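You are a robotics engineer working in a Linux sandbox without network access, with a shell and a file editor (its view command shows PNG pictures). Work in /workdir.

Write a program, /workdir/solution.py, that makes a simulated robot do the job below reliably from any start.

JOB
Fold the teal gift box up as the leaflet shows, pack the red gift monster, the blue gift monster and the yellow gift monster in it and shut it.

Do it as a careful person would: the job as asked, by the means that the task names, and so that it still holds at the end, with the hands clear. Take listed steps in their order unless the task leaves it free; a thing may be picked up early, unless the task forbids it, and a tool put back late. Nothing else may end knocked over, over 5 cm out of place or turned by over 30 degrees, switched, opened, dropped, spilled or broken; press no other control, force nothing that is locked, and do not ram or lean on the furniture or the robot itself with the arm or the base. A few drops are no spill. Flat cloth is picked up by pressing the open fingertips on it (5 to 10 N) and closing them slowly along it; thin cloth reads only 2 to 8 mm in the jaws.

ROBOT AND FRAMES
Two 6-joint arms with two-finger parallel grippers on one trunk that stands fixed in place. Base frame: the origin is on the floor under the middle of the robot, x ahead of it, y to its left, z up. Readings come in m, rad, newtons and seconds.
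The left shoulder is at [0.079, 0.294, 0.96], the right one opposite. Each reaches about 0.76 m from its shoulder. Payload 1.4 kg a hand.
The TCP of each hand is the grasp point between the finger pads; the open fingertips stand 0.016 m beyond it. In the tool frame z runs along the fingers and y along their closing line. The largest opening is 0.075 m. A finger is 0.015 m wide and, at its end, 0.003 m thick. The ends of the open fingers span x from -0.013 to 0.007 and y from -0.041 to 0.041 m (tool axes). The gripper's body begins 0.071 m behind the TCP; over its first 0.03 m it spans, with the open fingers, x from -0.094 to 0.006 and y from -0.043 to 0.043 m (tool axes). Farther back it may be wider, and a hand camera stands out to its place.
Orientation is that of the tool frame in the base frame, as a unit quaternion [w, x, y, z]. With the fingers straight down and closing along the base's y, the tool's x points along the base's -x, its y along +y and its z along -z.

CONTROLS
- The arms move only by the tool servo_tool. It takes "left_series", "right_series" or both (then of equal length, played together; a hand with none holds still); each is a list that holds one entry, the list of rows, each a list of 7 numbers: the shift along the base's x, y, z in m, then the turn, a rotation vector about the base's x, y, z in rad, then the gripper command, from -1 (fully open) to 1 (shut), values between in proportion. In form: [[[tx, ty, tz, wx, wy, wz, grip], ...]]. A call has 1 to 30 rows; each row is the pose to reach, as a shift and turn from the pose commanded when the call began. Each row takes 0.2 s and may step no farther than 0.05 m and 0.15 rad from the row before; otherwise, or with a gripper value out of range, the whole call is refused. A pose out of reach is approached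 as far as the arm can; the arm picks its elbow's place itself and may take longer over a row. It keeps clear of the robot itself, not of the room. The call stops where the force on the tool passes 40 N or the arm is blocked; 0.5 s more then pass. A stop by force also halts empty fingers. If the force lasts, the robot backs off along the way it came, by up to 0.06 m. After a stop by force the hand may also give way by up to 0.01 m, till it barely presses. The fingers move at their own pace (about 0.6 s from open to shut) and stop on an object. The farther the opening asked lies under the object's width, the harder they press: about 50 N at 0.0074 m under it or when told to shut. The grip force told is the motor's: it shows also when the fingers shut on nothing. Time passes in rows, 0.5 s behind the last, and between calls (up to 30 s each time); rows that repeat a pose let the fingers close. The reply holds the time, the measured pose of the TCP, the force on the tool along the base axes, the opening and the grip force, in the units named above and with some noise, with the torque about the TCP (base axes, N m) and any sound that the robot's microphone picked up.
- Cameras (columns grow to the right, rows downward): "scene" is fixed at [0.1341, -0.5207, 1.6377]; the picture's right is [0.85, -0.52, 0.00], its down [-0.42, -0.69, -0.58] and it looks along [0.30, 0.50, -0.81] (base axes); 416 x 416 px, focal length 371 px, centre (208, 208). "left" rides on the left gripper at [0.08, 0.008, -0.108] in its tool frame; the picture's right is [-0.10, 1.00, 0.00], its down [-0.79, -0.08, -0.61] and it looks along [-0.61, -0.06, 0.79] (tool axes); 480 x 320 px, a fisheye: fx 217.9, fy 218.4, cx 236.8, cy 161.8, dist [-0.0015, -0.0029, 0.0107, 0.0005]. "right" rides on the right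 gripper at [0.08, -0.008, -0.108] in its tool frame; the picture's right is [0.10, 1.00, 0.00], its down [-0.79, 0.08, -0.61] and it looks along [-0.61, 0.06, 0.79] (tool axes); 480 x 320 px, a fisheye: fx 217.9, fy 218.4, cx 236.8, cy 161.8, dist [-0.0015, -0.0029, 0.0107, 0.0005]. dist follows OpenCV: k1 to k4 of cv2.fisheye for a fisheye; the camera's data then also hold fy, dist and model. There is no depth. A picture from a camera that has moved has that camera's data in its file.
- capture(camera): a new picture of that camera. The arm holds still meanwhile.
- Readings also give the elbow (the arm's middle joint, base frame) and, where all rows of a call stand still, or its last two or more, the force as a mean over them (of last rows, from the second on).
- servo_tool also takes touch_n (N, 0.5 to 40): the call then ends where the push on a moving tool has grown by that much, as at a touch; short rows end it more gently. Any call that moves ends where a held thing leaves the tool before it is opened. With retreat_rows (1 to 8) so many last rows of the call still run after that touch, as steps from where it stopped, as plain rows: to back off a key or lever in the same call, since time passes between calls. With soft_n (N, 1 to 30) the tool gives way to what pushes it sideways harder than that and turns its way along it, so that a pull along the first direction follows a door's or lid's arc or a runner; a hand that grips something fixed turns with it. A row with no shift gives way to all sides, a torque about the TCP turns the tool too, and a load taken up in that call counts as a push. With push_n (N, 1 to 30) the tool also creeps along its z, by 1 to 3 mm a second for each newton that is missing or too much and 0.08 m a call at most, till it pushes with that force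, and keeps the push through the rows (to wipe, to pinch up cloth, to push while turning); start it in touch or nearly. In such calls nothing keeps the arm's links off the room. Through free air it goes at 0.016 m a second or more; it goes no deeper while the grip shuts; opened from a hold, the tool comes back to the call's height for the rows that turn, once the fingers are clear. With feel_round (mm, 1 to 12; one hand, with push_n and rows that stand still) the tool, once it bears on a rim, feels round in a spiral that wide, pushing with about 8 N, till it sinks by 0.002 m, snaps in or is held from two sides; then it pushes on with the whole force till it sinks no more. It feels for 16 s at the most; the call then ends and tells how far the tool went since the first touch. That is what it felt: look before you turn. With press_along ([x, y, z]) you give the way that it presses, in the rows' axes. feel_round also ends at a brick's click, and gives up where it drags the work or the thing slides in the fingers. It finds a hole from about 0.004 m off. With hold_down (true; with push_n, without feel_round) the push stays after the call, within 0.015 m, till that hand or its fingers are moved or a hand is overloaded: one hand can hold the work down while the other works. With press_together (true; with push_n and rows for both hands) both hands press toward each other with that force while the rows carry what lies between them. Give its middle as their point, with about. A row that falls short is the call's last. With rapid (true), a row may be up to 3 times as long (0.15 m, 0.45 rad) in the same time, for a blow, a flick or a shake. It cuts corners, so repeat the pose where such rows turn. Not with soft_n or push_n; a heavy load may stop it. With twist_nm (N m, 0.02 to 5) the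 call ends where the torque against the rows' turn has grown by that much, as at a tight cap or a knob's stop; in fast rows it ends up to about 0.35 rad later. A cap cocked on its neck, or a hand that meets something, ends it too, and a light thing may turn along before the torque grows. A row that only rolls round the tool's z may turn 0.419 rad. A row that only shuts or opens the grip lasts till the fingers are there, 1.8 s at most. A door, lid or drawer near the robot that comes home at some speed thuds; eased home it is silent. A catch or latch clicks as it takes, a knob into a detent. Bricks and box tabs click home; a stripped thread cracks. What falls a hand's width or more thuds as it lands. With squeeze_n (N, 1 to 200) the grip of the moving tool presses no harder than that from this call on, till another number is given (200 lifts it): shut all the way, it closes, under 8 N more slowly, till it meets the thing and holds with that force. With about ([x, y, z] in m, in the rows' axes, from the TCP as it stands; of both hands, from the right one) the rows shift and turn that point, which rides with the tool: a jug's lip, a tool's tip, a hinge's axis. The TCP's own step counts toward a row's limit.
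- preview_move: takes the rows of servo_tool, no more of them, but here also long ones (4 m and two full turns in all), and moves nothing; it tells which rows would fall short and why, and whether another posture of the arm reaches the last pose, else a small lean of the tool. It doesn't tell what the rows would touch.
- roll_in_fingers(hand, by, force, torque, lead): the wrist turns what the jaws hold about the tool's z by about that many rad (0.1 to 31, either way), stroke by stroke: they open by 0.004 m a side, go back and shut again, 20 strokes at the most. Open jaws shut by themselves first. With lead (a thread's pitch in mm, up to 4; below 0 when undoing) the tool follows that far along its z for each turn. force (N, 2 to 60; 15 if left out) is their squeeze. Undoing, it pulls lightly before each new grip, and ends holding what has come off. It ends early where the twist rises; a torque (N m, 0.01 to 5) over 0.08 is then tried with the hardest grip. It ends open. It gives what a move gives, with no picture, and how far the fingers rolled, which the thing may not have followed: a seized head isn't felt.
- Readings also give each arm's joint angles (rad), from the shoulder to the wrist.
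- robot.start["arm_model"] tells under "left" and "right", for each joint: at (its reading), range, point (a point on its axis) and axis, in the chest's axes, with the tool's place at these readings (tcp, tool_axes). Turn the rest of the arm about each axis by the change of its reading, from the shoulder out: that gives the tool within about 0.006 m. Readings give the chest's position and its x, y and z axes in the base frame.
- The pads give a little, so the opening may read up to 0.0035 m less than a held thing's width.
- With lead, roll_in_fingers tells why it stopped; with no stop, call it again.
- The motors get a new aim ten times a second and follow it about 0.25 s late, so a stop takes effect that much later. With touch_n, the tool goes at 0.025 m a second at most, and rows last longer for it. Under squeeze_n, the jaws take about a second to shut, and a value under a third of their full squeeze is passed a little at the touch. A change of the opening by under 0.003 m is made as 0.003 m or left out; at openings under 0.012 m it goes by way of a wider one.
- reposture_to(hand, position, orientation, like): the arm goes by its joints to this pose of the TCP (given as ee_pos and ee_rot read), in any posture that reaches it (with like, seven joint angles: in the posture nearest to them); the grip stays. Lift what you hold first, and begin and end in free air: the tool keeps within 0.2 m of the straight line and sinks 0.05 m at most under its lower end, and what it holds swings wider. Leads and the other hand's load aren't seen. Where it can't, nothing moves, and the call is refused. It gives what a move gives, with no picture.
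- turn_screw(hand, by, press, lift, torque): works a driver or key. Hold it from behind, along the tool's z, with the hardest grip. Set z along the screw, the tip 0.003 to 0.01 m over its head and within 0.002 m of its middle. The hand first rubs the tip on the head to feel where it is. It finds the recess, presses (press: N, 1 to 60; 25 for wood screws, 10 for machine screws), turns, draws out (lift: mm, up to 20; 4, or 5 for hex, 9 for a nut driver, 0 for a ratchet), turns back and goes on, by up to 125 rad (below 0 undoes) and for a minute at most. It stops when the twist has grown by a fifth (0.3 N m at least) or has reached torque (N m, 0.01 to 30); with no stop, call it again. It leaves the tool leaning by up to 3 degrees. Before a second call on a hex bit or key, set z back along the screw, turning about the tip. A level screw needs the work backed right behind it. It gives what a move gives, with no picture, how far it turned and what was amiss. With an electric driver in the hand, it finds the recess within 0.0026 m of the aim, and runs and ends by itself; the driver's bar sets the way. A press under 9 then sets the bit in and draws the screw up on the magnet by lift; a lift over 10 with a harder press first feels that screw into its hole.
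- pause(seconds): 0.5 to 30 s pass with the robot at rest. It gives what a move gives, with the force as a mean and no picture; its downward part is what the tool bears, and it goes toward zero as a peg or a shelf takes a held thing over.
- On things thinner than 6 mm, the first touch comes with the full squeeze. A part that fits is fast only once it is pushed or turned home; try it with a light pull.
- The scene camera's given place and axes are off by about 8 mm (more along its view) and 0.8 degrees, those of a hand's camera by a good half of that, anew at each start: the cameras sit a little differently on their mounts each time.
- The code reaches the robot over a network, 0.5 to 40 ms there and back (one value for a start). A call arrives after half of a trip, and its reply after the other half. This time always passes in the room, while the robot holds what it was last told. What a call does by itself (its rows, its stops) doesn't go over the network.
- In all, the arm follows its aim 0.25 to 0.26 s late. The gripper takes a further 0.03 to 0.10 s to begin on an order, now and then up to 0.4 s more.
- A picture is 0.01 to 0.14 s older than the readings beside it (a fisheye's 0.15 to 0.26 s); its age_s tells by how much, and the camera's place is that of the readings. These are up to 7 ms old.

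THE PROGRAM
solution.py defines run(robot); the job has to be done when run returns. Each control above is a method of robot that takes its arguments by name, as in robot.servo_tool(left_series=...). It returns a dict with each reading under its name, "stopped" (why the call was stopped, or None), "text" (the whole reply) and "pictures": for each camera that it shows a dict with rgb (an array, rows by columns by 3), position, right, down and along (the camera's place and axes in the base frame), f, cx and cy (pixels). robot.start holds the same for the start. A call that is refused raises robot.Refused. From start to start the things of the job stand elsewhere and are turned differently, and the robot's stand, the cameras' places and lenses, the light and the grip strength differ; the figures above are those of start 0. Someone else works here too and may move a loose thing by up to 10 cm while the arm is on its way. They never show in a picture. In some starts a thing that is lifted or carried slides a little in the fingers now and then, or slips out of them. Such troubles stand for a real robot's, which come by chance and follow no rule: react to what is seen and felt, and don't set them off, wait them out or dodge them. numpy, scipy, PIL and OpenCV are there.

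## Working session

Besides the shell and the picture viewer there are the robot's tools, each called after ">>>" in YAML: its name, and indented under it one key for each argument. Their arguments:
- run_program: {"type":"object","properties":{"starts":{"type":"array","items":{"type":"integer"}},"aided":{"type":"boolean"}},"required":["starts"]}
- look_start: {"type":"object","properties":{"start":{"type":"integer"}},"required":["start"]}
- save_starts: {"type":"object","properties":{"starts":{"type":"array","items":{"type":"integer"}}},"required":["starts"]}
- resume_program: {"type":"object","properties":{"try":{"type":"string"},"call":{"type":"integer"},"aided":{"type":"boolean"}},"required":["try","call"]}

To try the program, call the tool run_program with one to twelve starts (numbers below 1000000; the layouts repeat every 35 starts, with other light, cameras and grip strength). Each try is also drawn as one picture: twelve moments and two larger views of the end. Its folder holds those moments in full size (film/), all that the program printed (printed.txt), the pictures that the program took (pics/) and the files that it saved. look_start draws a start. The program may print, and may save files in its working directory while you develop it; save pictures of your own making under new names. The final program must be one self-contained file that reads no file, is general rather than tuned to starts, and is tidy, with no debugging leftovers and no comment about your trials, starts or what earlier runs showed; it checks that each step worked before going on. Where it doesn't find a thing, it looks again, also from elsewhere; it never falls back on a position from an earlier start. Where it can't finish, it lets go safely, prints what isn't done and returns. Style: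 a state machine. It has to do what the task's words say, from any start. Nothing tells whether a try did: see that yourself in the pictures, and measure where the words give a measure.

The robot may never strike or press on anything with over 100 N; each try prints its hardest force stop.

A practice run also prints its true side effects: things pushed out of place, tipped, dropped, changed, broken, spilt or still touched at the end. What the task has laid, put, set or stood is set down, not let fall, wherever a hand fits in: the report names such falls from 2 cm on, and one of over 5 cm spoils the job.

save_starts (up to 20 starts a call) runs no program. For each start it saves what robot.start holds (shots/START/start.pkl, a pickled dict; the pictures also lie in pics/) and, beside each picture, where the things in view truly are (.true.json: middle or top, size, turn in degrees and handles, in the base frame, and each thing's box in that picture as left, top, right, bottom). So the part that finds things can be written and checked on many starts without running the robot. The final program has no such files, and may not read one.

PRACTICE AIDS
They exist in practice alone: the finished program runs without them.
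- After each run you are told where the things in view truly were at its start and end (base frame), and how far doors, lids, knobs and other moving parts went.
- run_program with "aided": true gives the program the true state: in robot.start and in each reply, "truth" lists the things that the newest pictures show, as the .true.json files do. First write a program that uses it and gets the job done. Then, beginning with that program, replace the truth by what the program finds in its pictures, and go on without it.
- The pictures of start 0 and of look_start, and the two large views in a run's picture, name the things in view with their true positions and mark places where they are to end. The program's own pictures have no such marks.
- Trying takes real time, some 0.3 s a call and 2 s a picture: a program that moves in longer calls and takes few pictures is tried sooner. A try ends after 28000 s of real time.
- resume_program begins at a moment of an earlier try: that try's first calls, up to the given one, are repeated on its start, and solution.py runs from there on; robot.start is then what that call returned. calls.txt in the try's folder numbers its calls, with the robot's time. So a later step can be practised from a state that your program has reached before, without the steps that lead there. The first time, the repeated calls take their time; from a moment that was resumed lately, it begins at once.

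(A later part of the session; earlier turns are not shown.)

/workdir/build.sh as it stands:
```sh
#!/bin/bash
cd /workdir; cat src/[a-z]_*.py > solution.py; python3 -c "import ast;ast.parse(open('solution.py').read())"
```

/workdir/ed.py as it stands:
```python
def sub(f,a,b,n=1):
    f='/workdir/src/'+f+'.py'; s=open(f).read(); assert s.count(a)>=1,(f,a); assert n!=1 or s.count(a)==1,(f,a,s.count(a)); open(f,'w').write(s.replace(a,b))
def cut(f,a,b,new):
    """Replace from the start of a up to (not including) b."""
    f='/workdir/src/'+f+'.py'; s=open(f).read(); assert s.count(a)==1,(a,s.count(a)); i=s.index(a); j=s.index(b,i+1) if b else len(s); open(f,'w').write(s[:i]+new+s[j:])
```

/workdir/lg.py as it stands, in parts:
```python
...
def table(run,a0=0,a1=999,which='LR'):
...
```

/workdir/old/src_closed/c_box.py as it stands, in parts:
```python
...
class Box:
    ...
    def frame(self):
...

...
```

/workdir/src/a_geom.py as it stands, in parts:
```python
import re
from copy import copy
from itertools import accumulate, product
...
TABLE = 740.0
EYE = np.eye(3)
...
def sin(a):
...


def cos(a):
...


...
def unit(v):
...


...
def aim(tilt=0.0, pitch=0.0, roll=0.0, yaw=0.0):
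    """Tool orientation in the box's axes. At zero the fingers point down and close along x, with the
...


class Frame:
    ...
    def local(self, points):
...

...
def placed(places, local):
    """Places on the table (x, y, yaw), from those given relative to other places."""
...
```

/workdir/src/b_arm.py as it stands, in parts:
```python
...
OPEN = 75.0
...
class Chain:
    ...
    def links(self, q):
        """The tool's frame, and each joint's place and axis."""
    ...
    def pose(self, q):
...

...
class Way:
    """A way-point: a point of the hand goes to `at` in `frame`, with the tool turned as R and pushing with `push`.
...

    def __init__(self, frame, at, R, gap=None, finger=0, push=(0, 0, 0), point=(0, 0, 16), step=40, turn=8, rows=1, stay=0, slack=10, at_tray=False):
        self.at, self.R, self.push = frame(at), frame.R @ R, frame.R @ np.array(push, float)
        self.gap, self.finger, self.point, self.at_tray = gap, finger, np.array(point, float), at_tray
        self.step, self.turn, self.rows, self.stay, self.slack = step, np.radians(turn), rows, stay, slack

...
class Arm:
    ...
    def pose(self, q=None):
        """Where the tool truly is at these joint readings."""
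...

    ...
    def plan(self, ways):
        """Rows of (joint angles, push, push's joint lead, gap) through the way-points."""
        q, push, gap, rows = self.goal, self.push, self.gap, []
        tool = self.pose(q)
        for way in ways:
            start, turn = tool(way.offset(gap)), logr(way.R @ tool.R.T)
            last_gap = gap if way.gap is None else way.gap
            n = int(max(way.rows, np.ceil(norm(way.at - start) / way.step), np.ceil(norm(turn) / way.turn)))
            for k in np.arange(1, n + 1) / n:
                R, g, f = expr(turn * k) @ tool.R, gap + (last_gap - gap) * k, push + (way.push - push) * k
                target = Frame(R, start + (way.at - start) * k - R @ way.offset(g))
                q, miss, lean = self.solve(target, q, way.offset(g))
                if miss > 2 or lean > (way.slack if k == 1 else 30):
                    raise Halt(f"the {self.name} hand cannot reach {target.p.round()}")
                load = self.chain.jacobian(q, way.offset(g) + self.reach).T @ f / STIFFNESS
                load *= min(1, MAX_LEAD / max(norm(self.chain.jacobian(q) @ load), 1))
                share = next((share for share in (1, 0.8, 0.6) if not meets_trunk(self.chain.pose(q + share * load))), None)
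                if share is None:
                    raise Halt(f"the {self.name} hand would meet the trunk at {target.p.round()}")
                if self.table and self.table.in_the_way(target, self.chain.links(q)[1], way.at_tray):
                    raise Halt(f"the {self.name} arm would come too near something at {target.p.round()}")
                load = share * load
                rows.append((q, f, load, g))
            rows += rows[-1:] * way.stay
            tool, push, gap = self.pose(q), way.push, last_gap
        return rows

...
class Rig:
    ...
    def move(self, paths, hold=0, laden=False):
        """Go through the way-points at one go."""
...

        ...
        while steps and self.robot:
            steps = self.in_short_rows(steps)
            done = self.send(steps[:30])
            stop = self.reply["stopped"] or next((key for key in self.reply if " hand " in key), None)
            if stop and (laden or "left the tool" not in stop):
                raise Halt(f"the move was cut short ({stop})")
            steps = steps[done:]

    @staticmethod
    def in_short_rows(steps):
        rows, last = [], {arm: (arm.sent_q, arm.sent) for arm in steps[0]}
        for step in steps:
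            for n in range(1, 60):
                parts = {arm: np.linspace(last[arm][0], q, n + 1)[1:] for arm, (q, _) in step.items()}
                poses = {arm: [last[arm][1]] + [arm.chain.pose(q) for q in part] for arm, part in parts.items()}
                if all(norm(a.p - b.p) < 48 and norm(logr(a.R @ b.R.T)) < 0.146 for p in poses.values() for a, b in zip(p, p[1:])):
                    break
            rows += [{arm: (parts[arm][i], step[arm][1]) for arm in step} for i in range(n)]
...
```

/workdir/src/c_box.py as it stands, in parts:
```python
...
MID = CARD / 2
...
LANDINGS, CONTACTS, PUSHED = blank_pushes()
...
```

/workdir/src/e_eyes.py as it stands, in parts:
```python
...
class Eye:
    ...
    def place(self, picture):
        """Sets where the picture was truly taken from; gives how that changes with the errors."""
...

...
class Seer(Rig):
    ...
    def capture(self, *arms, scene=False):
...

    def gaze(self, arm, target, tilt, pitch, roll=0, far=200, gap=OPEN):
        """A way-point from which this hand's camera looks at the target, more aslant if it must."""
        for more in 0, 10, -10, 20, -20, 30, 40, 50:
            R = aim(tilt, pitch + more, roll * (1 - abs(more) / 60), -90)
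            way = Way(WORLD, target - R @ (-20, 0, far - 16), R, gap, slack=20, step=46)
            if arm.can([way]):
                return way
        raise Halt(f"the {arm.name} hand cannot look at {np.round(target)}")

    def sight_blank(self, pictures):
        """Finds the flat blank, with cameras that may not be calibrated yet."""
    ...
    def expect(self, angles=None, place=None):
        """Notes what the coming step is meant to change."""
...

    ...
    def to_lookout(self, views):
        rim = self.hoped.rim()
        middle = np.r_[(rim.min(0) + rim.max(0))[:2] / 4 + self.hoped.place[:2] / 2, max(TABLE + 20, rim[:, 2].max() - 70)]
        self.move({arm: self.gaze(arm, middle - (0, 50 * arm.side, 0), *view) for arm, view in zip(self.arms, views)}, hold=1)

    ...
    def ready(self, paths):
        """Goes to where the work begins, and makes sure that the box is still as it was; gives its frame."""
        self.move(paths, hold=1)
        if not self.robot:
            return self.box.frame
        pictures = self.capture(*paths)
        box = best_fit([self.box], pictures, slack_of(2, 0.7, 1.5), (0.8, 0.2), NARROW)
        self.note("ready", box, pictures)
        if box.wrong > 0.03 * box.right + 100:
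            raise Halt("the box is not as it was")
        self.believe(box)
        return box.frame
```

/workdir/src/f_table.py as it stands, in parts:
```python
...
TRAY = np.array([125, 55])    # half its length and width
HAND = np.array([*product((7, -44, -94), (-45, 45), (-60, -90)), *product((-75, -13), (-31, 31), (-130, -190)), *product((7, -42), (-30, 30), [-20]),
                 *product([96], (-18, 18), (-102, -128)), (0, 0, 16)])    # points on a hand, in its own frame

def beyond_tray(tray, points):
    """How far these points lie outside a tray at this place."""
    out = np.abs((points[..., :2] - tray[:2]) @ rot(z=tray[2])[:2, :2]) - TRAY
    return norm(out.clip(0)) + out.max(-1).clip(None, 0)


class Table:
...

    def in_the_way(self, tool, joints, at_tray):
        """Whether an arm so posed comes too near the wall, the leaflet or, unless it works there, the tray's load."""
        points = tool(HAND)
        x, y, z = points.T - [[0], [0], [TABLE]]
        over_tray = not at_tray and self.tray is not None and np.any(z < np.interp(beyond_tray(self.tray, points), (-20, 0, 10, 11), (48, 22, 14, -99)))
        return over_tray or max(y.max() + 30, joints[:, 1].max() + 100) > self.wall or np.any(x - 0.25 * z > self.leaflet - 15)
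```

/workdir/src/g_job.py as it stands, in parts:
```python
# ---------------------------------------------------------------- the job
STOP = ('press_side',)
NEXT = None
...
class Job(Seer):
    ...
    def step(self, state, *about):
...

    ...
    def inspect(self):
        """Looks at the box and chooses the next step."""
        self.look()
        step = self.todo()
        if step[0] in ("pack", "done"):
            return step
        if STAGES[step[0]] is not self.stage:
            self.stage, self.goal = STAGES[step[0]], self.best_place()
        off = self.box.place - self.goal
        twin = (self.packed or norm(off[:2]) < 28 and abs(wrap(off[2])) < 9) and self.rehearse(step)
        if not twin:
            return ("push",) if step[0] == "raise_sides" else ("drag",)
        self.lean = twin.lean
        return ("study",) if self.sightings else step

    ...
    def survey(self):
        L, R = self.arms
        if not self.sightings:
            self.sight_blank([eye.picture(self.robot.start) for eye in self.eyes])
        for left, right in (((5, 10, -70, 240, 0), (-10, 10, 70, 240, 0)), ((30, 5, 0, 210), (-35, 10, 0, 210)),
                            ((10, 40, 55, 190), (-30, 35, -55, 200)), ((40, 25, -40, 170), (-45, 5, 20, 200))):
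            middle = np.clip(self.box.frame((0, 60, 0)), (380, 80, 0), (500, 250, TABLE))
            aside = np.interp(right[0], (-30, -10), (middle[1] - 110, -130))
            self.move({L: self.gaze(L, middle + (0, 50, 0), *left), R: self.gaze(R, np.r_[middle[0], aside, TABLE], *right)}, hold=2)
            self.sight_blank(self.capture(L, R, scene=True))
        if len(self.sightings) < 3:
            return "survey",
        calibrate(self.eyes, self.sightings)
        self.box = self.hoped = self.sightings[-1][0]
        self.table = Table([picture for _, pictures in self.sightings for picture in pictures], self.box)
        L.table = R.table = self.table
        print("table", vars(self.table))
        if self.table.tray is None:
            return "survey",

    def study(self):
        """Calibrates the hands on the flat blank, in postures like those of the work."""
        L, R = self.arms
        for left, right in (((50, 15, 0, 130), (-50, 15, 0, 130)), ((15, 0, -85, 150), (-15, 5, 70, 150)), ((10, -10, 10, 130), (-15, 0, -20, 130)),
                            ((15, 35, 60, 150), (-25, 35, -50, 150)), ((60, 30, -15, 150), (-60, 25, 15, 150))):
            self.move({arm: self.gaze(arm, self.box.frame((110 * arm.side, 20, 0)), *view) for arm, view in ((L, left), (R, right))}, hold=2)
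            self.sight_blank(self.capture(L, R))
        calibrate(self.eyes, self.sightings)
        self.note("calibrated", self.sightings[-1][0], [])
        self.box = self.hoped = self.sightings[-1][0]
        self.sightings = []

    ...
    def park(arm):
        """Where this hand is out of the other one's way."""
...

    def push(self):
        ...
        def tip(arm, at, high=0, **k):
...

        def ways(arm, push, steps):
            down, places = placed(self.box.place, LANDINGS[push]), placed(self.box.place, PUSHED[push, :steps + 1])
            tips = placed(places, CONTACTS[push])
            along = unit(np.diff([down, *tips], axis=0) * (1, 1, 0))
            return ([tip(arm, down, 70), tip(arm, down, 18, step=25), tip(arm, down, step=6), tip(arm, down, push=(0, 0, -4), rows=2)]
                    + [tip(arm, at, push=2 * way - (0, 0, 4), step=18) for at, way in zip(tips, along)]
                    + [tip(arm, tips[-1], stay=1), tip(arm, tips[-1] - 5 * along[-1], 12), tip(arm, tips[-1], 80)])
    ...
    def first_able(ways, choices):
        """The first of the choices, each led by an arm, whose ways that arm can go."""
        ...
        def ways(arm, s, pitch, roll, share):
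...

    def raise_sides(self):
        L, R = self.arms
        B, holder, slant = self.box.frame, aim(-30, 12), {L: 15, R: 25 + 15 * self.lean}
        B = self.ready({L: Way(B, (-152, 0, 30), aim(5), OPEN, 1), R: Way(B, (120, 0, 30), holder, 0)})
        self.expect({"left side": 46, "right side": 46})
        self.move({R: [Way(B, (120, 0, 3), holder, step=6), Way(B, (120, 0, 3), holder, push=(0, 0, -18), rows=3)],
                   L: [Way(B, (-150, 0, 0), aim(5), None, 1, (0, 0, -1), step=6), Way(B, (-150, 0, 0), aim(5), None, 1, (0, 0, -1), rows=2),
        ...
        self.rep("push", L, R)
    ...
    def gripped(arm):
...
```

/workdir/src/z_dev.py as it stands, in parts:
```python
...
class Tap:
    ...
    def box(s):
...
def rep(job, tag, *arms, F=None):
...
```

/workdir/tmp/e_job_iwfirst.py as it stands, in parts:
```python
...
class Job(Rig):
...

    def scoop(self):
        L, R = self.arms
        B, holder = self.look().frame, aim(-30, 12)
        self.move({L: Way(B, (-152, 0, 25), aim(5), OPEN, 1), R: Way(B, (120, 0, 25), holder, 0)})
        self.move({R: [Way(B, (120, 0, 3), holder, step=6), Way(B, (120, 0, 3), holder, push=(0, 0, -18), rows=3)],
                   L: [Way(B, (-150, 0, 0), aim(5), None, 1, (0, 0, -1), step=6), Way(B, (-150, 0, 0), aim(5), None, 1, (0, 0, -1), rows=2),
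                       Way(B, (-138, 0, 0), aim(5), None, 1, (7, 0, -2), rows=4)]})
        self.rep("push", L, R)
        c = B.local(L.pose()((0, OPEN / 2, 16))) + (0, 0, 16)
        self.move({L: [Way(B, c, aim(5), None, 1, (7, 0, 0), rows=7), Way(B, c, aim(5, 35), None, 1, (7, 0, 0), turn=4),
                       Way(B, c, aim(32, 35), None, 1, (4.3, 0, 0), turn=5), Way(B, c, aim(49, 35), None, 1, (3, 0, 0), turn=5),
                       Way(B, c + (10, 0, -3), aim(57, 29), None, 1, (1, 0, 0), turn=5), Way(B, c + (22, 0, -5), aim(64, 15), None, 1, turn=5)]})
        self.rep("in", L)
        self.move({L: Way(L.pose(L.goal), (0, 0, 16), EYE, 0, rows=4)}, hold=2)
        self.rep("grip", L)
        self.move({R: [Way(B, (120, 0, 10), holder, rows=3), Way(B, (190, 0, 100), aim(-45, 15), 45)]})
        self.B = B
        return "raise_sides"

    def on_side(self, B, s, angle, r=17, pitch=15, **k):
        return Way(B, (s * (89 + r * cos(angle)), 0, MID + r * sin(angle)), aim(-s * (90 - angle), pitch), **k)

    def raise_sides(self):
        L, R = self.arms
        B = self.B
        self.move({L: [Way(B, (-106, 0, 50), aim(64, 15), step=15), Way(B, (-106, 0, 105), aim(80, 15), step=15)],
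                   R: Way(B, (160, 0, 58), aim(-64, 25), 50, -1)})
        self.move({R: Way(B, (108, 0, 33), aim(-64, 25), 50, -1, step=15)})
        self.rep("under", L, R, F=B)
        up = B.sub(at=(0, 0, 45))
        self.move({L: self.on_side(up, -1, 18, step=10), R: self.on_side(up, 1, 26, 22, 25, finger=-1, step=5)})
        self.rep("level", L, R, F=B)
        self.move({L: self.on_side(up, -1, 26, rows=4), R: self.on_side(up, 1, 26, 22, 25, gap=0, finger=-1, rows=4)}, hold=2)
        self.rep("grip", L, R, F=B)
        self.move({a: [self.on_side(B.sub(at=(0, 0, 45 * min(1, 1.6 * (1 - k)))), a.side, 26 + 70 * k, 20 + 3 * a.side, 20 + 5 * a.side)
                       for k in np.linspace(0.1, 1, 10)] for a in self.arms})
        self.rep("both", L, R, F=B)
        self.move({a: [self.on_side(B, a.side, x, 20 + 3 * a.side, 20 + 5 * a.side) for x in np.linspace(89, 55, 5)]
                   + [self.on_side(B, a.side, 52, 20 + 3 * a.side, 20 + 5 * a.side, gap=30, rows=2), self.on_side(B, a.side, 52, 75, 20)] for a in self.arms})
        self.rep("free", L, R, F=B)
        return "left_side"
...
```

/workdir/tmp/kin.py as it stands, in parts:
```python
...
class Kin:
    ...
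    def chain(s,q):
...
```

```bash
cd /workdir; python3 - <<'E'
from ed import *
cut('f_table','HAND = np.array','def beyond_tray','''BODY = np.array([*product((7, -44, -94), (-45, 45), (-71, -90)), *product((-75, -13), (-31, 31), (-130, -190)), *product([96], (-18, 18), (-102, -128))])
FINGER = np.array([(0, 2, 16), (7, 11, -20), (-42, 11, -20), (7, 17, -41), (-68, 11, -41), (7, 22, -62), (-44, 16, -62), (-94, 10, -62)])


def hand_points(gap):
    """Points on a hand, in its own frame."""
    return np.vstack([BODY] + [(FINGER + (0, gap / 2, 0)) * (1, s, 1) for s in (-1, 1)])


''')
cut('f_table','    def in_the_way',None,'''    def in_the_way(self, hand, joints, margin):
        """Whether an arm comes too near the wall or the leaflet, or passes over the tray's load by less than `margin`."""
        x, y, z = hand.T - [[0], [0], [TABLE]]
        over_tray = self.tray is not None and np.any(z - margin < np.interp(beyond_tray(self.tray, hand), (-18, 0, 10, 11), (46, 22, 14, -99)))
        return over_tray or max(y.max() + 30, joints[:, 1].max() + 100) > self.wall or np.any(x - 0.25 * z > self.leaflet - 15)
''')
sub('b_arm','slack=10, at_tray=False)','slack=10, margin=0)')
sub('b_arm','self.point, self.at_tray = gap, finger, np.array(point, float), at_tray','self.point, self.margin = gap, finger, np.array(point, float), margin')
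sub('b_arm','in_the_way(target, self.chain.links(q)[1], way.at_tray)','in_the_way(self.pose(q)(hand_points(g)), self.chain.links(q)[1], way.margin if k == 1 else min(0, way.margin))')
sub('e_eyes','gap, slack=20, step=46)','gap, slack=20, step=46, margin=25)')
sub('e_eyes','zip(self.arms, views)}, hold=1)','zip(self.arms, views)}, hold=3)')
sub('e_eyes','self.move(paths, hold=1)','self.move(paths, hold=3)')
sub('g_job','*right)}, hold=2)','*right)}, hold=3)')
sub('g_job','''            self.move({arm: self.gaze(arm, self.box.frame((110 * arm.side, 20, 0)), *view) for arm, view in ((L, left), (R, right))}, hold=2)
            self.sight_blank(self.capture(L, R))
''','''            with suppress(Halt):
                self.move({arm: self.gaze(arm, self.box.frame((110 * arm.side, 20, 0)), *view) for arm, view in ((L, left), (R, right))}, hold=3)
                self.sight_blank(self.capture(L, R))
''')
sub('a_geom','from copy import copy','from contextlib import suppress\nfrom copy import copy')
cut('g_job','        def ways(arm, push, steps):','    @staticmethod\n    def first_able','''        def ways(arm, push, steps, level=0):
            down, places = placed(self.box.place, LANDINGS[push]), placed(self.box.place, PUSHED[push, :steps + 1])
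            tips = placed(places, CONTACTS[push])
            along = unit(np.diff([down, *tips], axis=0) * (1, 1, 0))
            return ([tip(arm, down, 70), tip(arm, down, 20, step=25), tip(arm, down, step=6), tip(arm, down, push=(0, 0, -2.5), rows=2)]
                    + [tip(arm, at, level, push=3 * way - (0, 0, 2.5), step=18) for at, way in zip(tips, along)]
                    + [tip(arm, tips[-1], level, rows=3), tip(arm, tips[-1] - 5 * along[-1], 15), tip(arm, tips[-1], 80)])
        pushes = self.table.pushes(self.box, self.goal, [arm.shoulder for arm in self.arms])
        arm, push, steps = self.first_able(ways, ((arm, *push) for push in pushes[:40] for arm in self.arms))
        self.move({other: self.park(other) for other in self.arms if other is not arm})
        self.ready({arm: ways(arm, push, steps)[0]})
        self.expect(place=placed(self.box.place, PUSHED[push, steps]))
        self.move({arm: ways(arm, push, steps)[1:4]})
        self.rep(f"down {CONTACTS[push]} {PUSHED[push, steps].round()} -> {self.hoped.place.round()} goal {self.goal}", arm)
        path = ways(arm, push, steps, arm.pose()((0, 0, 16))[2] - TABLE)
        self.move({arm: path[4:-3]})
        self.rep("pushed", arm)
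        self.move({arm: path[-3:]})

''')
cut('g_job','    def raise_sides(self):','    @staticmethod\n    def gripped','''    def scoop(self):
        """The left hand gets the flat blank's edge between its fingers. One pad lifts the edge by its corner, while
        the right hand holds the blank; it then turns so that its other corner goes under."""
        L, R = self.arms
        B, holder, corner = self.box.frame, aim(-30, 12), (-6, 0, 16)

        def pad(at, tilt, pitch, yaw, push=0, down=0, **k):
            return Way(B, at, aim(tilt, pitch, 0, yaw), OPEN, 1, (push, 0, -down), corner, **k)
        B = self.ready({L: pad((-152, 6, 30), 5, -4, -8), R: Way(B, (120, 0, 30), holder, 0)})
        self.move({R: [Way(B, (120, 6, 3), holder, step=6), Way(B, (120, 6, 3), holder, push=(0, 0, -18), rows=3)],
                   L: [pad((-150, 6, 0), 5, -4, -8, 0, 1, step=6, stay=2), pad((-138, 6, 0), 5, -4, -8, 7, 2, rows=4)]})
        self.rep("push", L, R)
        c = B.local(L.pose()((-6, OPEN / 2, 16))) + (0, 0, 21)
        for way in [pad(c, 5, -4, -8, 7, rows=6), pad(c, 5, 35, -8, 7, turn=5), pad(c, 15, 35, 4, 6, turn=5), pad(c, 32, 35, 4, 4.3, turn=5), pad(c, 49, 35, 2, 3, turn=5),
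                    pad(c + (10, 0, -3), 57, 29, 0, 1, turn=5), pad(c + (22, 0, -6), 64, 15, 0, turn=5)]:
            self.move({L: way})
            self.rep(f"scoop {B.local(L.pose()((-6, OPEN / 2, 16))).round()}", L)
        self.move({L: Way(L.pose(L.goal), (0, 0, 16), EYE, 0, rows=4)}, hold=2)
        self.rep("grip", L)
        self.gripped(L)
        self.move({R: [Way(B, (120, 6, 10), holder, rows=3), Way(B, (190, 0, 110), aim(-45, 15), OPEN)]})
        self.move({L: Way(B, (-106, 0, 50), aim(64, 15), step=15)}, laden=True)

    def raise_sides(self):
        """The left hand lifts the blank by one side, the right hand takes the other, and both bend them up."""
        L, R = self.arms
        slant, bent = {L: 15, R: 25 + 15 * self.lean}, self.box.angles["left side"]

        def on_side(arm, angle, high=0, r=0, **k):
            r = r + 20 + 3 * arm.side
            return Way(self.box.frame, (arm.side * (89 + r * cos(angle)), 0, high + MID + r * sin(angle)), aim(-arm.side * (90 - angle), slant[arm]), **k)
        if bent < 25:
            self.scoop()
            bent = 0
        else:
            self.ready({L: on_side(L, bent, r=70, gap=30)})
            self.move({L: [on_side(L, bent, step=15), on_side(L, bent, gap=0, stay=2)]})
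            self.gripped(L)
        B, under = self.box.frame, aim(-64, slant[R])
        self.expect({"left side": 46, "right side": 46})
        self.move({L: on_side(L, bent + 10, 130, step=15), R: Way(B, (170, 0, 63), under, OPEN, -1)}, laden=True)
        self.move({R: Way(B, (108, 0, 33), under, OPEN, -1, step=15)})
        self.rep("under", L, R)
        self.move({L: on_side(L, bent + 18, 45, step=12), R: on_side(R, 26, 45, finger=-1, step=4)})
        self.rep("level", L, R)
        self.move({L: on_side(L, bent + 26, 45, rows=4), R: on_side(R, 26, 45, gap=0, finger=-1, rows=5)}, hold=2)
        self.rep("grip", L, R)
        first = {L: bent + 26, R: 26}
        self.move({arm: [on_side(arm, first[arm] + (96 - first[arm]) * k, 45 * min(1, 1.6 * (1 - k))) for k in np.linspace(0.1, 1, 10)] for arm in self.arms})
        self.rep("both", L, R)
        self.move({arm: [on_side(arm, angle) for angle in np.linspace(89, 55, 5)] + [on_side(arm, 52, gap=30, rows=2), on_side(arm, 52, r=55)] for arm in self.arms})

''')
sub('g_job','''("push",) if step[0] == "raise_sides" else ("drag",)''','''("push",) if self.box.angles["left side"] < 25 else ("drag",)''')
sub('g_job',"STOP = ('press_side',)","STOP = ('pack',)")
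E
sh build.sh; python3 tmp/t.py 13 4 2 26 18
```

```text
13 190 [412, 130, -83] 2s [412, 130, -83] 1s [340, 125, -90] 1s [400, 55, 0] 0s
4 185 [412, 130, -83] 2s [412, 130, -83] 1s [340, 125, -90] 1s [400, 55, 0] 0s
2 155 [397, 130, -93] 2s [397, 130, -93] 1s [340, 125, -90] 1s [400, 55, 0] 1s
26 110 [352, 130, -93] 2s [397, 130, -43] 1s [340, 125, -90] 1s [400, 55, 0] 0s
18 190 [427, 205, -73] 13s [397, 145, -63] 1s [310, 200, -80] 24s [370, 100, 0] 0s
```

>>> run_program:
  starts: [13,4,10,22]
  aided: true

```text
start 13: the program ran to its end; ended at 519 s after 318 calls; force stops 0; side effects: none; picture: runs/078_start13/film.png
truly, at the start (base frame, m): teal gift box middle [0.441, 0.059, 0.741], turned -70.0 degrees; gift monster middle [0.573, -0.158, 0.76], turned -166.0 degrees; teal gift box inside top [0.442, 0.059, 0.743], turned -70.0 degrees; gift monster middle [0.593, -0.237, 0.759], turned -166.0 degrees; gift monster middle [0.613, -0.314, 0.76], turned -166.0 degrees; teal gift box inner wall middle [0.296, 0.005, 0.741], turned to -0.0 degrees (shut 90.0, open 0.0); teal gift box wall top middle [0.322, 0.015, 0.741], turned to -0.0 degrees (shut 90.0, open 0.0); teal gift box left front ear middle [0.308, 0.131, 0.741], turned to -0.0 degrees (shut 90.0, open 0.0); teal gift box front wall middle [0.348, 0.025, 0.741], turned to -0.0 degrees (shut 90.0, open 0.0); teal gift box right front ear middle [0.386, -0.082, 0.741], turned to -0.0 degrees (shut 90.0, open 0.0); teal gift box left side middle [0.401, 0.165, 0.741], turned to 0.0 degrees (shut 90.0, open 0.0); teal gift box right side middle [0.48, -0.048, 0.741], turned to 0.0 degrees (shut 90.0, open 0.0); gift tray middle [0.593, -0.236, 0.745], turned -166.0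 degrees; teal gift box left back ear middle [0.494, 0.199, 0.741], turned to 0.0 degrees (shut 90.0, open 0.0); teal gift box back wall middle [0.533, 0.093, 0.741], turned to -0.0 degrees (shut 90.0, open 0.0); teal gift box right back ear middle [0.572, -0.014, 0.741], turned to 0.0 degrees (shut 90.0, open 0.0)
truly, at the end (base frame, m): teal gift box middle [0.418, 0.022, 0.741], turned -10.0 degrees; gift monster middle [0.573, -0.158, 0.76], turned -166.0 degrees; teal gift box inside top [0.418, 0.023, 0.743], turned -10.0 degrees; gift monster middle [0.593, -0.237, 0.759], turned -166.0 degrees; gift monster middle [0.613, -0.314, 0.76], turned -166.0 degrees; teal gift box left lid wing middle [0.365, 0.204, 0.817], turned to 94.4 degrees (shut 90.0, open 0.0); teal gift box lid flap middle [0.461, 0.272, 0.843], turned to 0.2 degrees (shut 90.0, open 0.0); teal gift box wall top middle [0.405, -0.048, 0.791], turned to 81.5 degrees (shut 90.0, open 0.0); teal gift box lid middle [0.448, 0.196, 0.799], turned to -0.5 degrees (shut 90.0, open 0.0); teal gift box inner wall middle [0.406, -0.045, 0.767], turned to 97.6 degrees (shut 90.0, open 0.0); teal gift box front wall middle [0.405, -0.052, 0.766], turned to 89.5 degrees (shut 90.0, open 0.0); teal gift box left side middle [0.331, 0.037, 0.766], turned to 91.6 degrees (shut 90.0, open 0.0); teal gift box right lid wing middle [0.528, 0.175, 0.817], turned to 96.0 degrees (shut 90.0, open 0.0); teal gift box left back ear middle [0.37, 0.102, 0.765], turned to 90.2 degrees (shut 90.0, open 0.0); teal gift box right side middle [0.505, 0.006, 0.766], turned to 91.5 degrees (shut 90.0, open 0.0); teal gift box back wall middle [0.434, 0.116, 0.754], turned to 29.7 degrees (shut 90.0, open 0.0)
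truly, parts that move: teal gift box inner wall turns from 90 (shut) to 0 (open) degrees: -0 at the start, -0 to 108.5 on the way, 97.6 at the end; teal gift box wall top turns from 90 (shut) to 0 (open) degrees: -0 at the start, -0 to 97.1 on the way, 81.5 at the end; teal gift box left front ear turns from 90 (shut) to 0 (open) degrees: -0 at the start, -74.3 to 172 on the way, 89.6 at the end; teal gift box front wall turns from 90 (shut) to 0 (open) degrees: -0 at the start, -0 to 90.9 on the way, 89.5 at the end; teal gift box right front ear turns from 90 (shut) to 0 (open) degrees: -0 at the start, -74.9 to 172 on the way, 89.6 at the end; teal gift box left side turns from 90 (shut) to 0 (open) degrees: 0 at the start, -2.9 to 160.1 on the way, 91.6 at the end; teal gift box right side turns from 90 (shut) to 0 (open) degrees: 0 at the start, -0.1 to 160.2 on the way, 91.5 at the end; teal gift box left back ear turns from 90 (shut) to 0 (open) degrees: 0 at the start, -74.3 to 172.1 on the way, 90.2 at the end

start 4: the program ran to its end; ended at 262 s after 171 calls; force stops 0; side effects: none; picture: runs/078_start4/film.png
truly, at the start (base frame, m): teal gift box middle [0.492, 0.143, 0.741], turned 66.0 degrees; gift monster middle [0.477, -0.219, 0.76], turned 57.0 degrees; teal gift box inside top [0.49, 0.144, 0.743], turned 66.0 degrees; gift monster middle [0.409, -0.175, 0.759], turned 57.0 degrees; gift monster middle [0.342, -0.132, 0.76], turned 57.0 degrees; gift tray middle [0.41, -0.175, 0.745], turned 57.0 degrees; teal gift box left lid wing middle [0.271, 0.13, 0.741], turned to 0.0 degrees (shut 90.0, open 0.0); teal gift box left back ear middle [0.356, 0.08, 0.741], turned to 0.0 degrees (shut 90.0, open 0.0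); teal gift box lid middle [0.317, 0.222, 0.741], turned to 0.0 degrees (shut 90.0, open 0.0); teal gift box lid flap middle [0.236, 0.259, 0.741], turned to 0.0 degrees (shut 90.0, open 0.0); teal gift box back wall middle [0.402, 0.184, 0.741], turned to -0.0 degrees (shut 90.0, open 0.0); teal gift box left side middle [0.445, 0.04, 0.741], turned to 0.0 degrees (shut 90.0, open 0.0); teal gift box left front ear middle [0.536, -0.002, 0.741], turned to -0.0 degrees (shut 90.0, open 0.0); teal gift box right lid wing middle [0.356, 0.318, 0.741], turned to 0.0 degrees (shut 90.0, open 0.0); teal gift box right back ear middle [0.449, 0.287, 0.741], turned to 0.0 degrees (shut 90.0, open 0.0); orange jumper middle [0.613, -0.437, 0.769], its own corners (two of the hem, then the upper outer ends) [[0.719, -0.444, 0.744], [0.515, -0.508, 0.743], [0.559, -0.448, 0.743], [0.61, -0.386, 0.743]], the middle of its top edge [0.644, -0.492, 0.741], 17% lying open
truly, at the end (base frame, m): teal gift box middle [0.423, 0.147, 0.741], turned -79.0 degrees; gift monster middle [0.477, -0.219, 0.76], turned 57.0 degrees; teal gift box inside top [0.424, 0.147, 0.743], turned -79.0 degrees; gift monster middle [0.409, -0.175, 0.759], turned 57.0 degrees; gift monster middle [0.342, -0.132, 0.76], turned 57.0 degrees; teal gift box right side middle [0.441, 0.056, 0.766], turned to 82.7 degrees (shut 90.0, open 0.0); teal gift box right front ear middle [0.345, 0.03, 0.765], turned to -13.8 degrees (shut 90.0, open 0.0); teal gift box left side middle [0.405, 0.236, 0.766], turned to 85.8 degrees (shut 90.0, open 0.0); teal gift box left back ear middle [0.479, 0.222, 0.768], turned to 91.5 degrees (shut 90.0, open 0.0); teal gift box left front ear middle [0.331, 0.193, 0.768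], turned to 69.6 degrees (shut 90.0, open 0.0); teal gift box right back ear middle [0.537, 0.069, 0.765], turned to -13.8 degrees (shut 90.0, open 0.0); teal gift box front wall middle [0.326, 0.128, 0.742], turned to 0.2 degrees (shut 90.0, open 0.0); teal gift box wall top middle [0.298, 0.122, 0.742], turned to -0.0 degrees (shut 90.0, open 0.0); teal gift box inner wall middle [0.272, 0.117, 0.742], turned to 0.0 degrees (shut 90.0, open 0.0); teal gift box back wall middle [0.52, 0.166, 0.742], turned to 0.0 degrees (shut 90.0, open 0.0); gift tray middle [0.41, -0.175, 0.745], turned 57.0 degrees
truly, parts that move: teal gift box left lid wing turns from 90 (shut) to 0 (open) degrees: 0 at the start, 0 to 0.1 on the way, 0.1 at the end; teal gift box left back ear turns from 90 (shut) to 0 (open) degrees: 0 at the start, -76.9 to 172.1 on the way, 91.5 at the end; teal gift box lid turns from 90 (shut) to 0 (open) degrees: 0 at the start, -0.1 to 0.4 on the way, -0 at the end; teal gift box lid flap turns from 90 (shut) to 0 (open) degrees: 0 at the start, 0 to 0.1 on the way, 0.1 at the end; teal gift box back wall turns from 90 (shut) to 0 (open) degrees: -0 at the start, -1.9 to 3.4 on the way, 0 at the end; teal gift box left side turns from 90 (shut) to 0 (open) degrees: 0 at the start, -2.9 to 160.7 on the way, 85.8 at the end; teal gift box left front ear turns from 90 (shut) to 0 (open) degrees: -0 at the start, -76.9 to 134.5 on the way, 69.6 at the end; teal gift box right lid wing turns from 90 (shut) to 0 (open) degrees: 0 at the start, -0.7 to 1.5 on the way, 1.5 at the end

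start 10: the program ran to its end; ended at 184 s after 138 calls; force stops 0; side effects: none; picture: runs/078_start10/film.png
truly, at the start (base frame, m): teal gift box middle [0.414, 0.123, 0.741], turned -71.0 degrees; gift monster middle [0.399, -0.228, 0.76], turned -77.0 degrees; teal gift box inside top [0.415, 0.123, 0.743], turned -71.0 degrees; gift monster middle [0.479, -0.21, 0.759], turned -77.0 degrees; gift monster middle [0.556, -0.192, 0.76], turned -77.0 degrees; teal gift box inner wall middle [0.268, 0.072, 0.741], turned to 0.0 degrees (shut 90.0, open 0.0); teal gift box wall top middle [0.294, 0.081, 0.741], turned to -0.0 degrees (shut 90.0, open 0.0); teal gift box front wall middle [0.32, 0.09, 0.741], turned to -0.0 degrees (shut 90.0, open 0.0); gift tray middle [0.478, -0.21, 0.745], turned -77.0 degrees; teal gift box right front ear middle [0.357, -0.017, 0.741], turned to -0.0 degrees (shut 90.0, open 0.0); teal gift box left front ear middle [0.282, 0.197, 0.741], turned to -0.0 degrees (shut 90.0, open 0.0); teal gift box right side middle [0.451, 0.015, 0.741], turned to 0.0 degrees (shut 90.0, open 0.0); teal gift box left side middle [0.376, 0.23, 0.741], turned to 0.0 degrees (shut 90.0, open 0.0); teal gift box back wall middle [0.507, 0.155, 0.741], turned to -0.0 degrees (shut 90.0, open 0.0); teal gift box right back ear middle [0.544, 0.048, 0.741], turned to 0.0 degrees (shut 90.0, open 0.0); teal gift box left back ear middle [0.469, 0.262, 0.741], turned to 0.0 degrees (shut 90.0, open 0.0)
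truly, at the end (base frame, m): teal gift box middle [0.412, 0.152, 0.741], turned -79.0 degrees; gift monster middle [0.399, -0.228, 0.76], turned -77.0 degrees; teal gift box inside top [0.414, 0.153, 0.743], turned -79.0 degrees; gift monster middle [0.479, -0.21, 0.759], turned -77.0 degrees; gift monster middle [0.556, -0.192, 0.76], turned -77.0 degrees; teal gift box right front ear middle [0.34, 0.029, 0.765], turned to -35.4 degrees (shut 90.0, open 0.0); teal gift box right side middle [0.429, 0.064, 0.766], turned to 86.7 degrees (shut 90.0, open 0.0); teal gift box left side middle [0.395, 0.241, 0.766], turned to 86.3 degrees (shut 90.0, open 0.0); teal gift box left back ear middle [0.468, 0.228, 0.768], turned to 91.6 degrees (shut 90.0, open 0.0); teal gift box left front ear middle [0.333, 0.199, 0.768], turned to 93.7 degrees (shut 90.0, open 0.0); teal gift box right back ear middle [0.524, 0.066, 0.765], turned to -35.5 degrees (shut 90.0, open 0.0); teal gift box front wall middle [0.315, 0.133, 0.742], turned to 0.1 degrees (shut 90.0, open 0.0); teal gift box wall top middle [0.288, 0.128, 0.742], turned to -0.0 degrees (shut 90.0, open 0.0); teal gift box inner wall middle [0.261, 0.123, 0.742], turned to 0.0 degrees (shut 90.0, open 0.0); teal gift box back wall middle [0.509, 0.171, 0.741], turned to 0.0 degrees (shut 90.0, open 0.0); teal gift box left lid wing middle [0.584, 0.291, 0.742], turned to 0.0 degrees (shut 90.0, open 0.0)
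truly, parts that move: teal gift box inner wall turns from 90 (shut) to 0 (open) degrees: 0 at the start, 0 to 0 on the way, 0 at the end; teal gift box wall top turns from 90 (shut) to 0 (open) degrees: -0 at the start, -0 to -0 on the way, -0 at the end; teal gift box front wall turns from 90 (shut) to 0 (open) degrees: -0 at the start, -0 to 0.8 on the way, 0.1 at the end; teal gift box right front ear turns from 90 (shut) to 0 (open) degrees: -0 at the start, -73.6 to 0.2 on the way, -35.4 at the end; teal gift box left front ear turns from 90 (shut) to 0 (open) degrees: -0 at the start, -77.7 to 172 on the way, 93.7 at the end; teal gift box right side turns from 90 (shut) to 0 (open) degrees: 0 at the start, -0.1 to 159.8 on the way, 86.7 at the end; teal gift box left side turns from 90 (shut) to 0 (open) degrees: 0 at the start, -2.9 to 160.9 on the way, 86.3 at the end; teal gift box back wall turns from 90 (shut) to 0 (open) degrees: -0 at the start, -1.9 to 3.3 on the way, 0 at the end

start 22: the program ran to its end; ended at 147 s after 84 calls; force stops 0; side effects: none; picture: runs/078_start22/film.png
truly, at the start (base frame, m): teal gift box middle [0.342, 0.158, 0.741], turned 10.0 degrees; gift monster middle [0.281, -0.116, 0.76], turned -126.0 degrees; teal gift box inside top [0.342, 0.16, 0.743], turned 10.0 degrees; gift monster middle [0.347, -0.163, 0.759], turned -126.0 degrees; gift monster middle [0.413, -0.209, 0.76], turned -126.0 degrees; teal gift box front wall middle [0.36, 0.061, 0.741], turned to -0.0 degrees (shut 90.0, open 0.0); teal gift box left side middle [0.231, 0.138, 0.741], turned to 0.0 degrees (shut 90.0, open 0.0); teal gift box left front ear middle [0.249, 0.039, 0.741], turned to -0.0 degrees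 (shut 90.0, open 0.0); teal gift box wall top middle [0.365, 0.033, 0.741], turned to -0.0 degrees (shut 90.0, open 0.0); teal gift box inner wall middle [0.37, 0.007, 0.741], turned to -0.0 degrees (shut 90.0, open 0.0); teal gift box back wall middle [0.325, 0.255, 0.741], turned to -0.0 degrees (shut 90.0, open 0.0); teal gift box left back ear middle [0.213, 0.234, 0.741], turned to 0.0 degrees (shut 90.0, open 0.0); teal gift box right side middle [0.454, 0.178, 0.741], turned to 0.0 degrees (shut 90.0, open 0.0); teal gift box right front ear middle [0.472, 0.08, 0.741], turned to -0.0 degrees (shut 90.0, open 0.0); gift tray middle [0.347, -0.162, 0.745], turned -126.0 degrees; teal gift box right back ear middle [0.436, 0.275, 0.741], turned to 0.0 degrees (shut 90.0, open 0.0)
truly, at the end (base frame, m): teal gift box middle [0.258, 0.37, 0.742], turned -32.0 degrees; gift monster middle [0.281, -0.116, 0.76], turned -126.0 degrees; teal gift box inside top [0.258, 0.371, 0.743], turned -32.0 degrees; gift monster middle [0.347, -0.163, 0.759], turned -126.0 degrees; gift monster middle [0.413, -0.209, 0.76], turned -126.0 degrees; teal gift box wall top middle [0.191, 0.262, 0.742], turned to -0.1 degrees (shut 90.0, open 0.0); teal gift box inner wall middle [0.177, 0.238, 0.742], turned to 0.1 degrees (shut 90.0, open 0.0); teal gift box front wall middle [0.206, 0.285, 0.742], turned to -0.0 degrees (shut 90.0, open 0.0); teal gift box right front ear middle [0.302, 0.225, 0.742], turned to 0.0 degrees (shut 90.0, open 0.0); teal gift box lid middle [0.358, 0.533, 0.741], turned to 0.0 degrees (shut 90.0, open 0.0); teal gift box left lid wing middle [0.272, 0.59, 0.742], turned to 0.0 degrees (shut 90.0, open 0.0); teal gift box back wall middle [0.309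, 0.454, 0.741], turned to 0.0 degrees (shut 90.0, open 0.0); teal gift box left back ear middle [0.212, 0.513, 0.742], turned to 0.1 degrees (shut 90.0, open 0.0); teal gift box right side middle [0.354, 0.31, 0.742], turned to 0.0 degrees (shut 90.0, open 0.0); teal gift box lid flap middle [0.405, 0.609, 0.742], turned to 0.0 degrees (shut 90.0, open 0.0); teal gift box right lid wing middle [0.448, 0.482, 0.742], turned to 0.1 degrees (shut 90.0, open 0.0)
truly, parts that move: teal gift box front wall turns from 90 (shut) to 0 (open) degrees: -0 at the start, -0 to -0 on the way, -0 at the end; teal gift box left side turns from 90 (shut) to 0 (open) degrees: 0 at the start, 0 to 0.1 on the way, 0 at the end; teal gift box left front ear turns from 90 (shut) to 0 (open) degrees: -0 at the start, -0 to -0 on the way, -0 at the end; teal gift box wall top turns from 90 (shut) to 0 (open) degrees: -0 at the start, -0.1 to -0 on the way, -0.1 at the end; teal gift box inner wall turns from 90 (shut) to 0 (open) degrees: -0 at the start, -0 to 0.1 on the way, 0.1 at the end; teal gift box back wall turns from 90 (shut) to 0 (open) degrees: -0 at the start, -0 to -0 on the way, 0 at the end; teal gift box left back ear turns from 90 (shut) to 0 (open) degrees: 0 at the start, 0 to 0.1 on the way, 0.1 at the end; teal gift box right side turns from 90 (shut) to 0 (open) degrees: 0 at the start, 0 to 0 on the way, 0 at the end
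```

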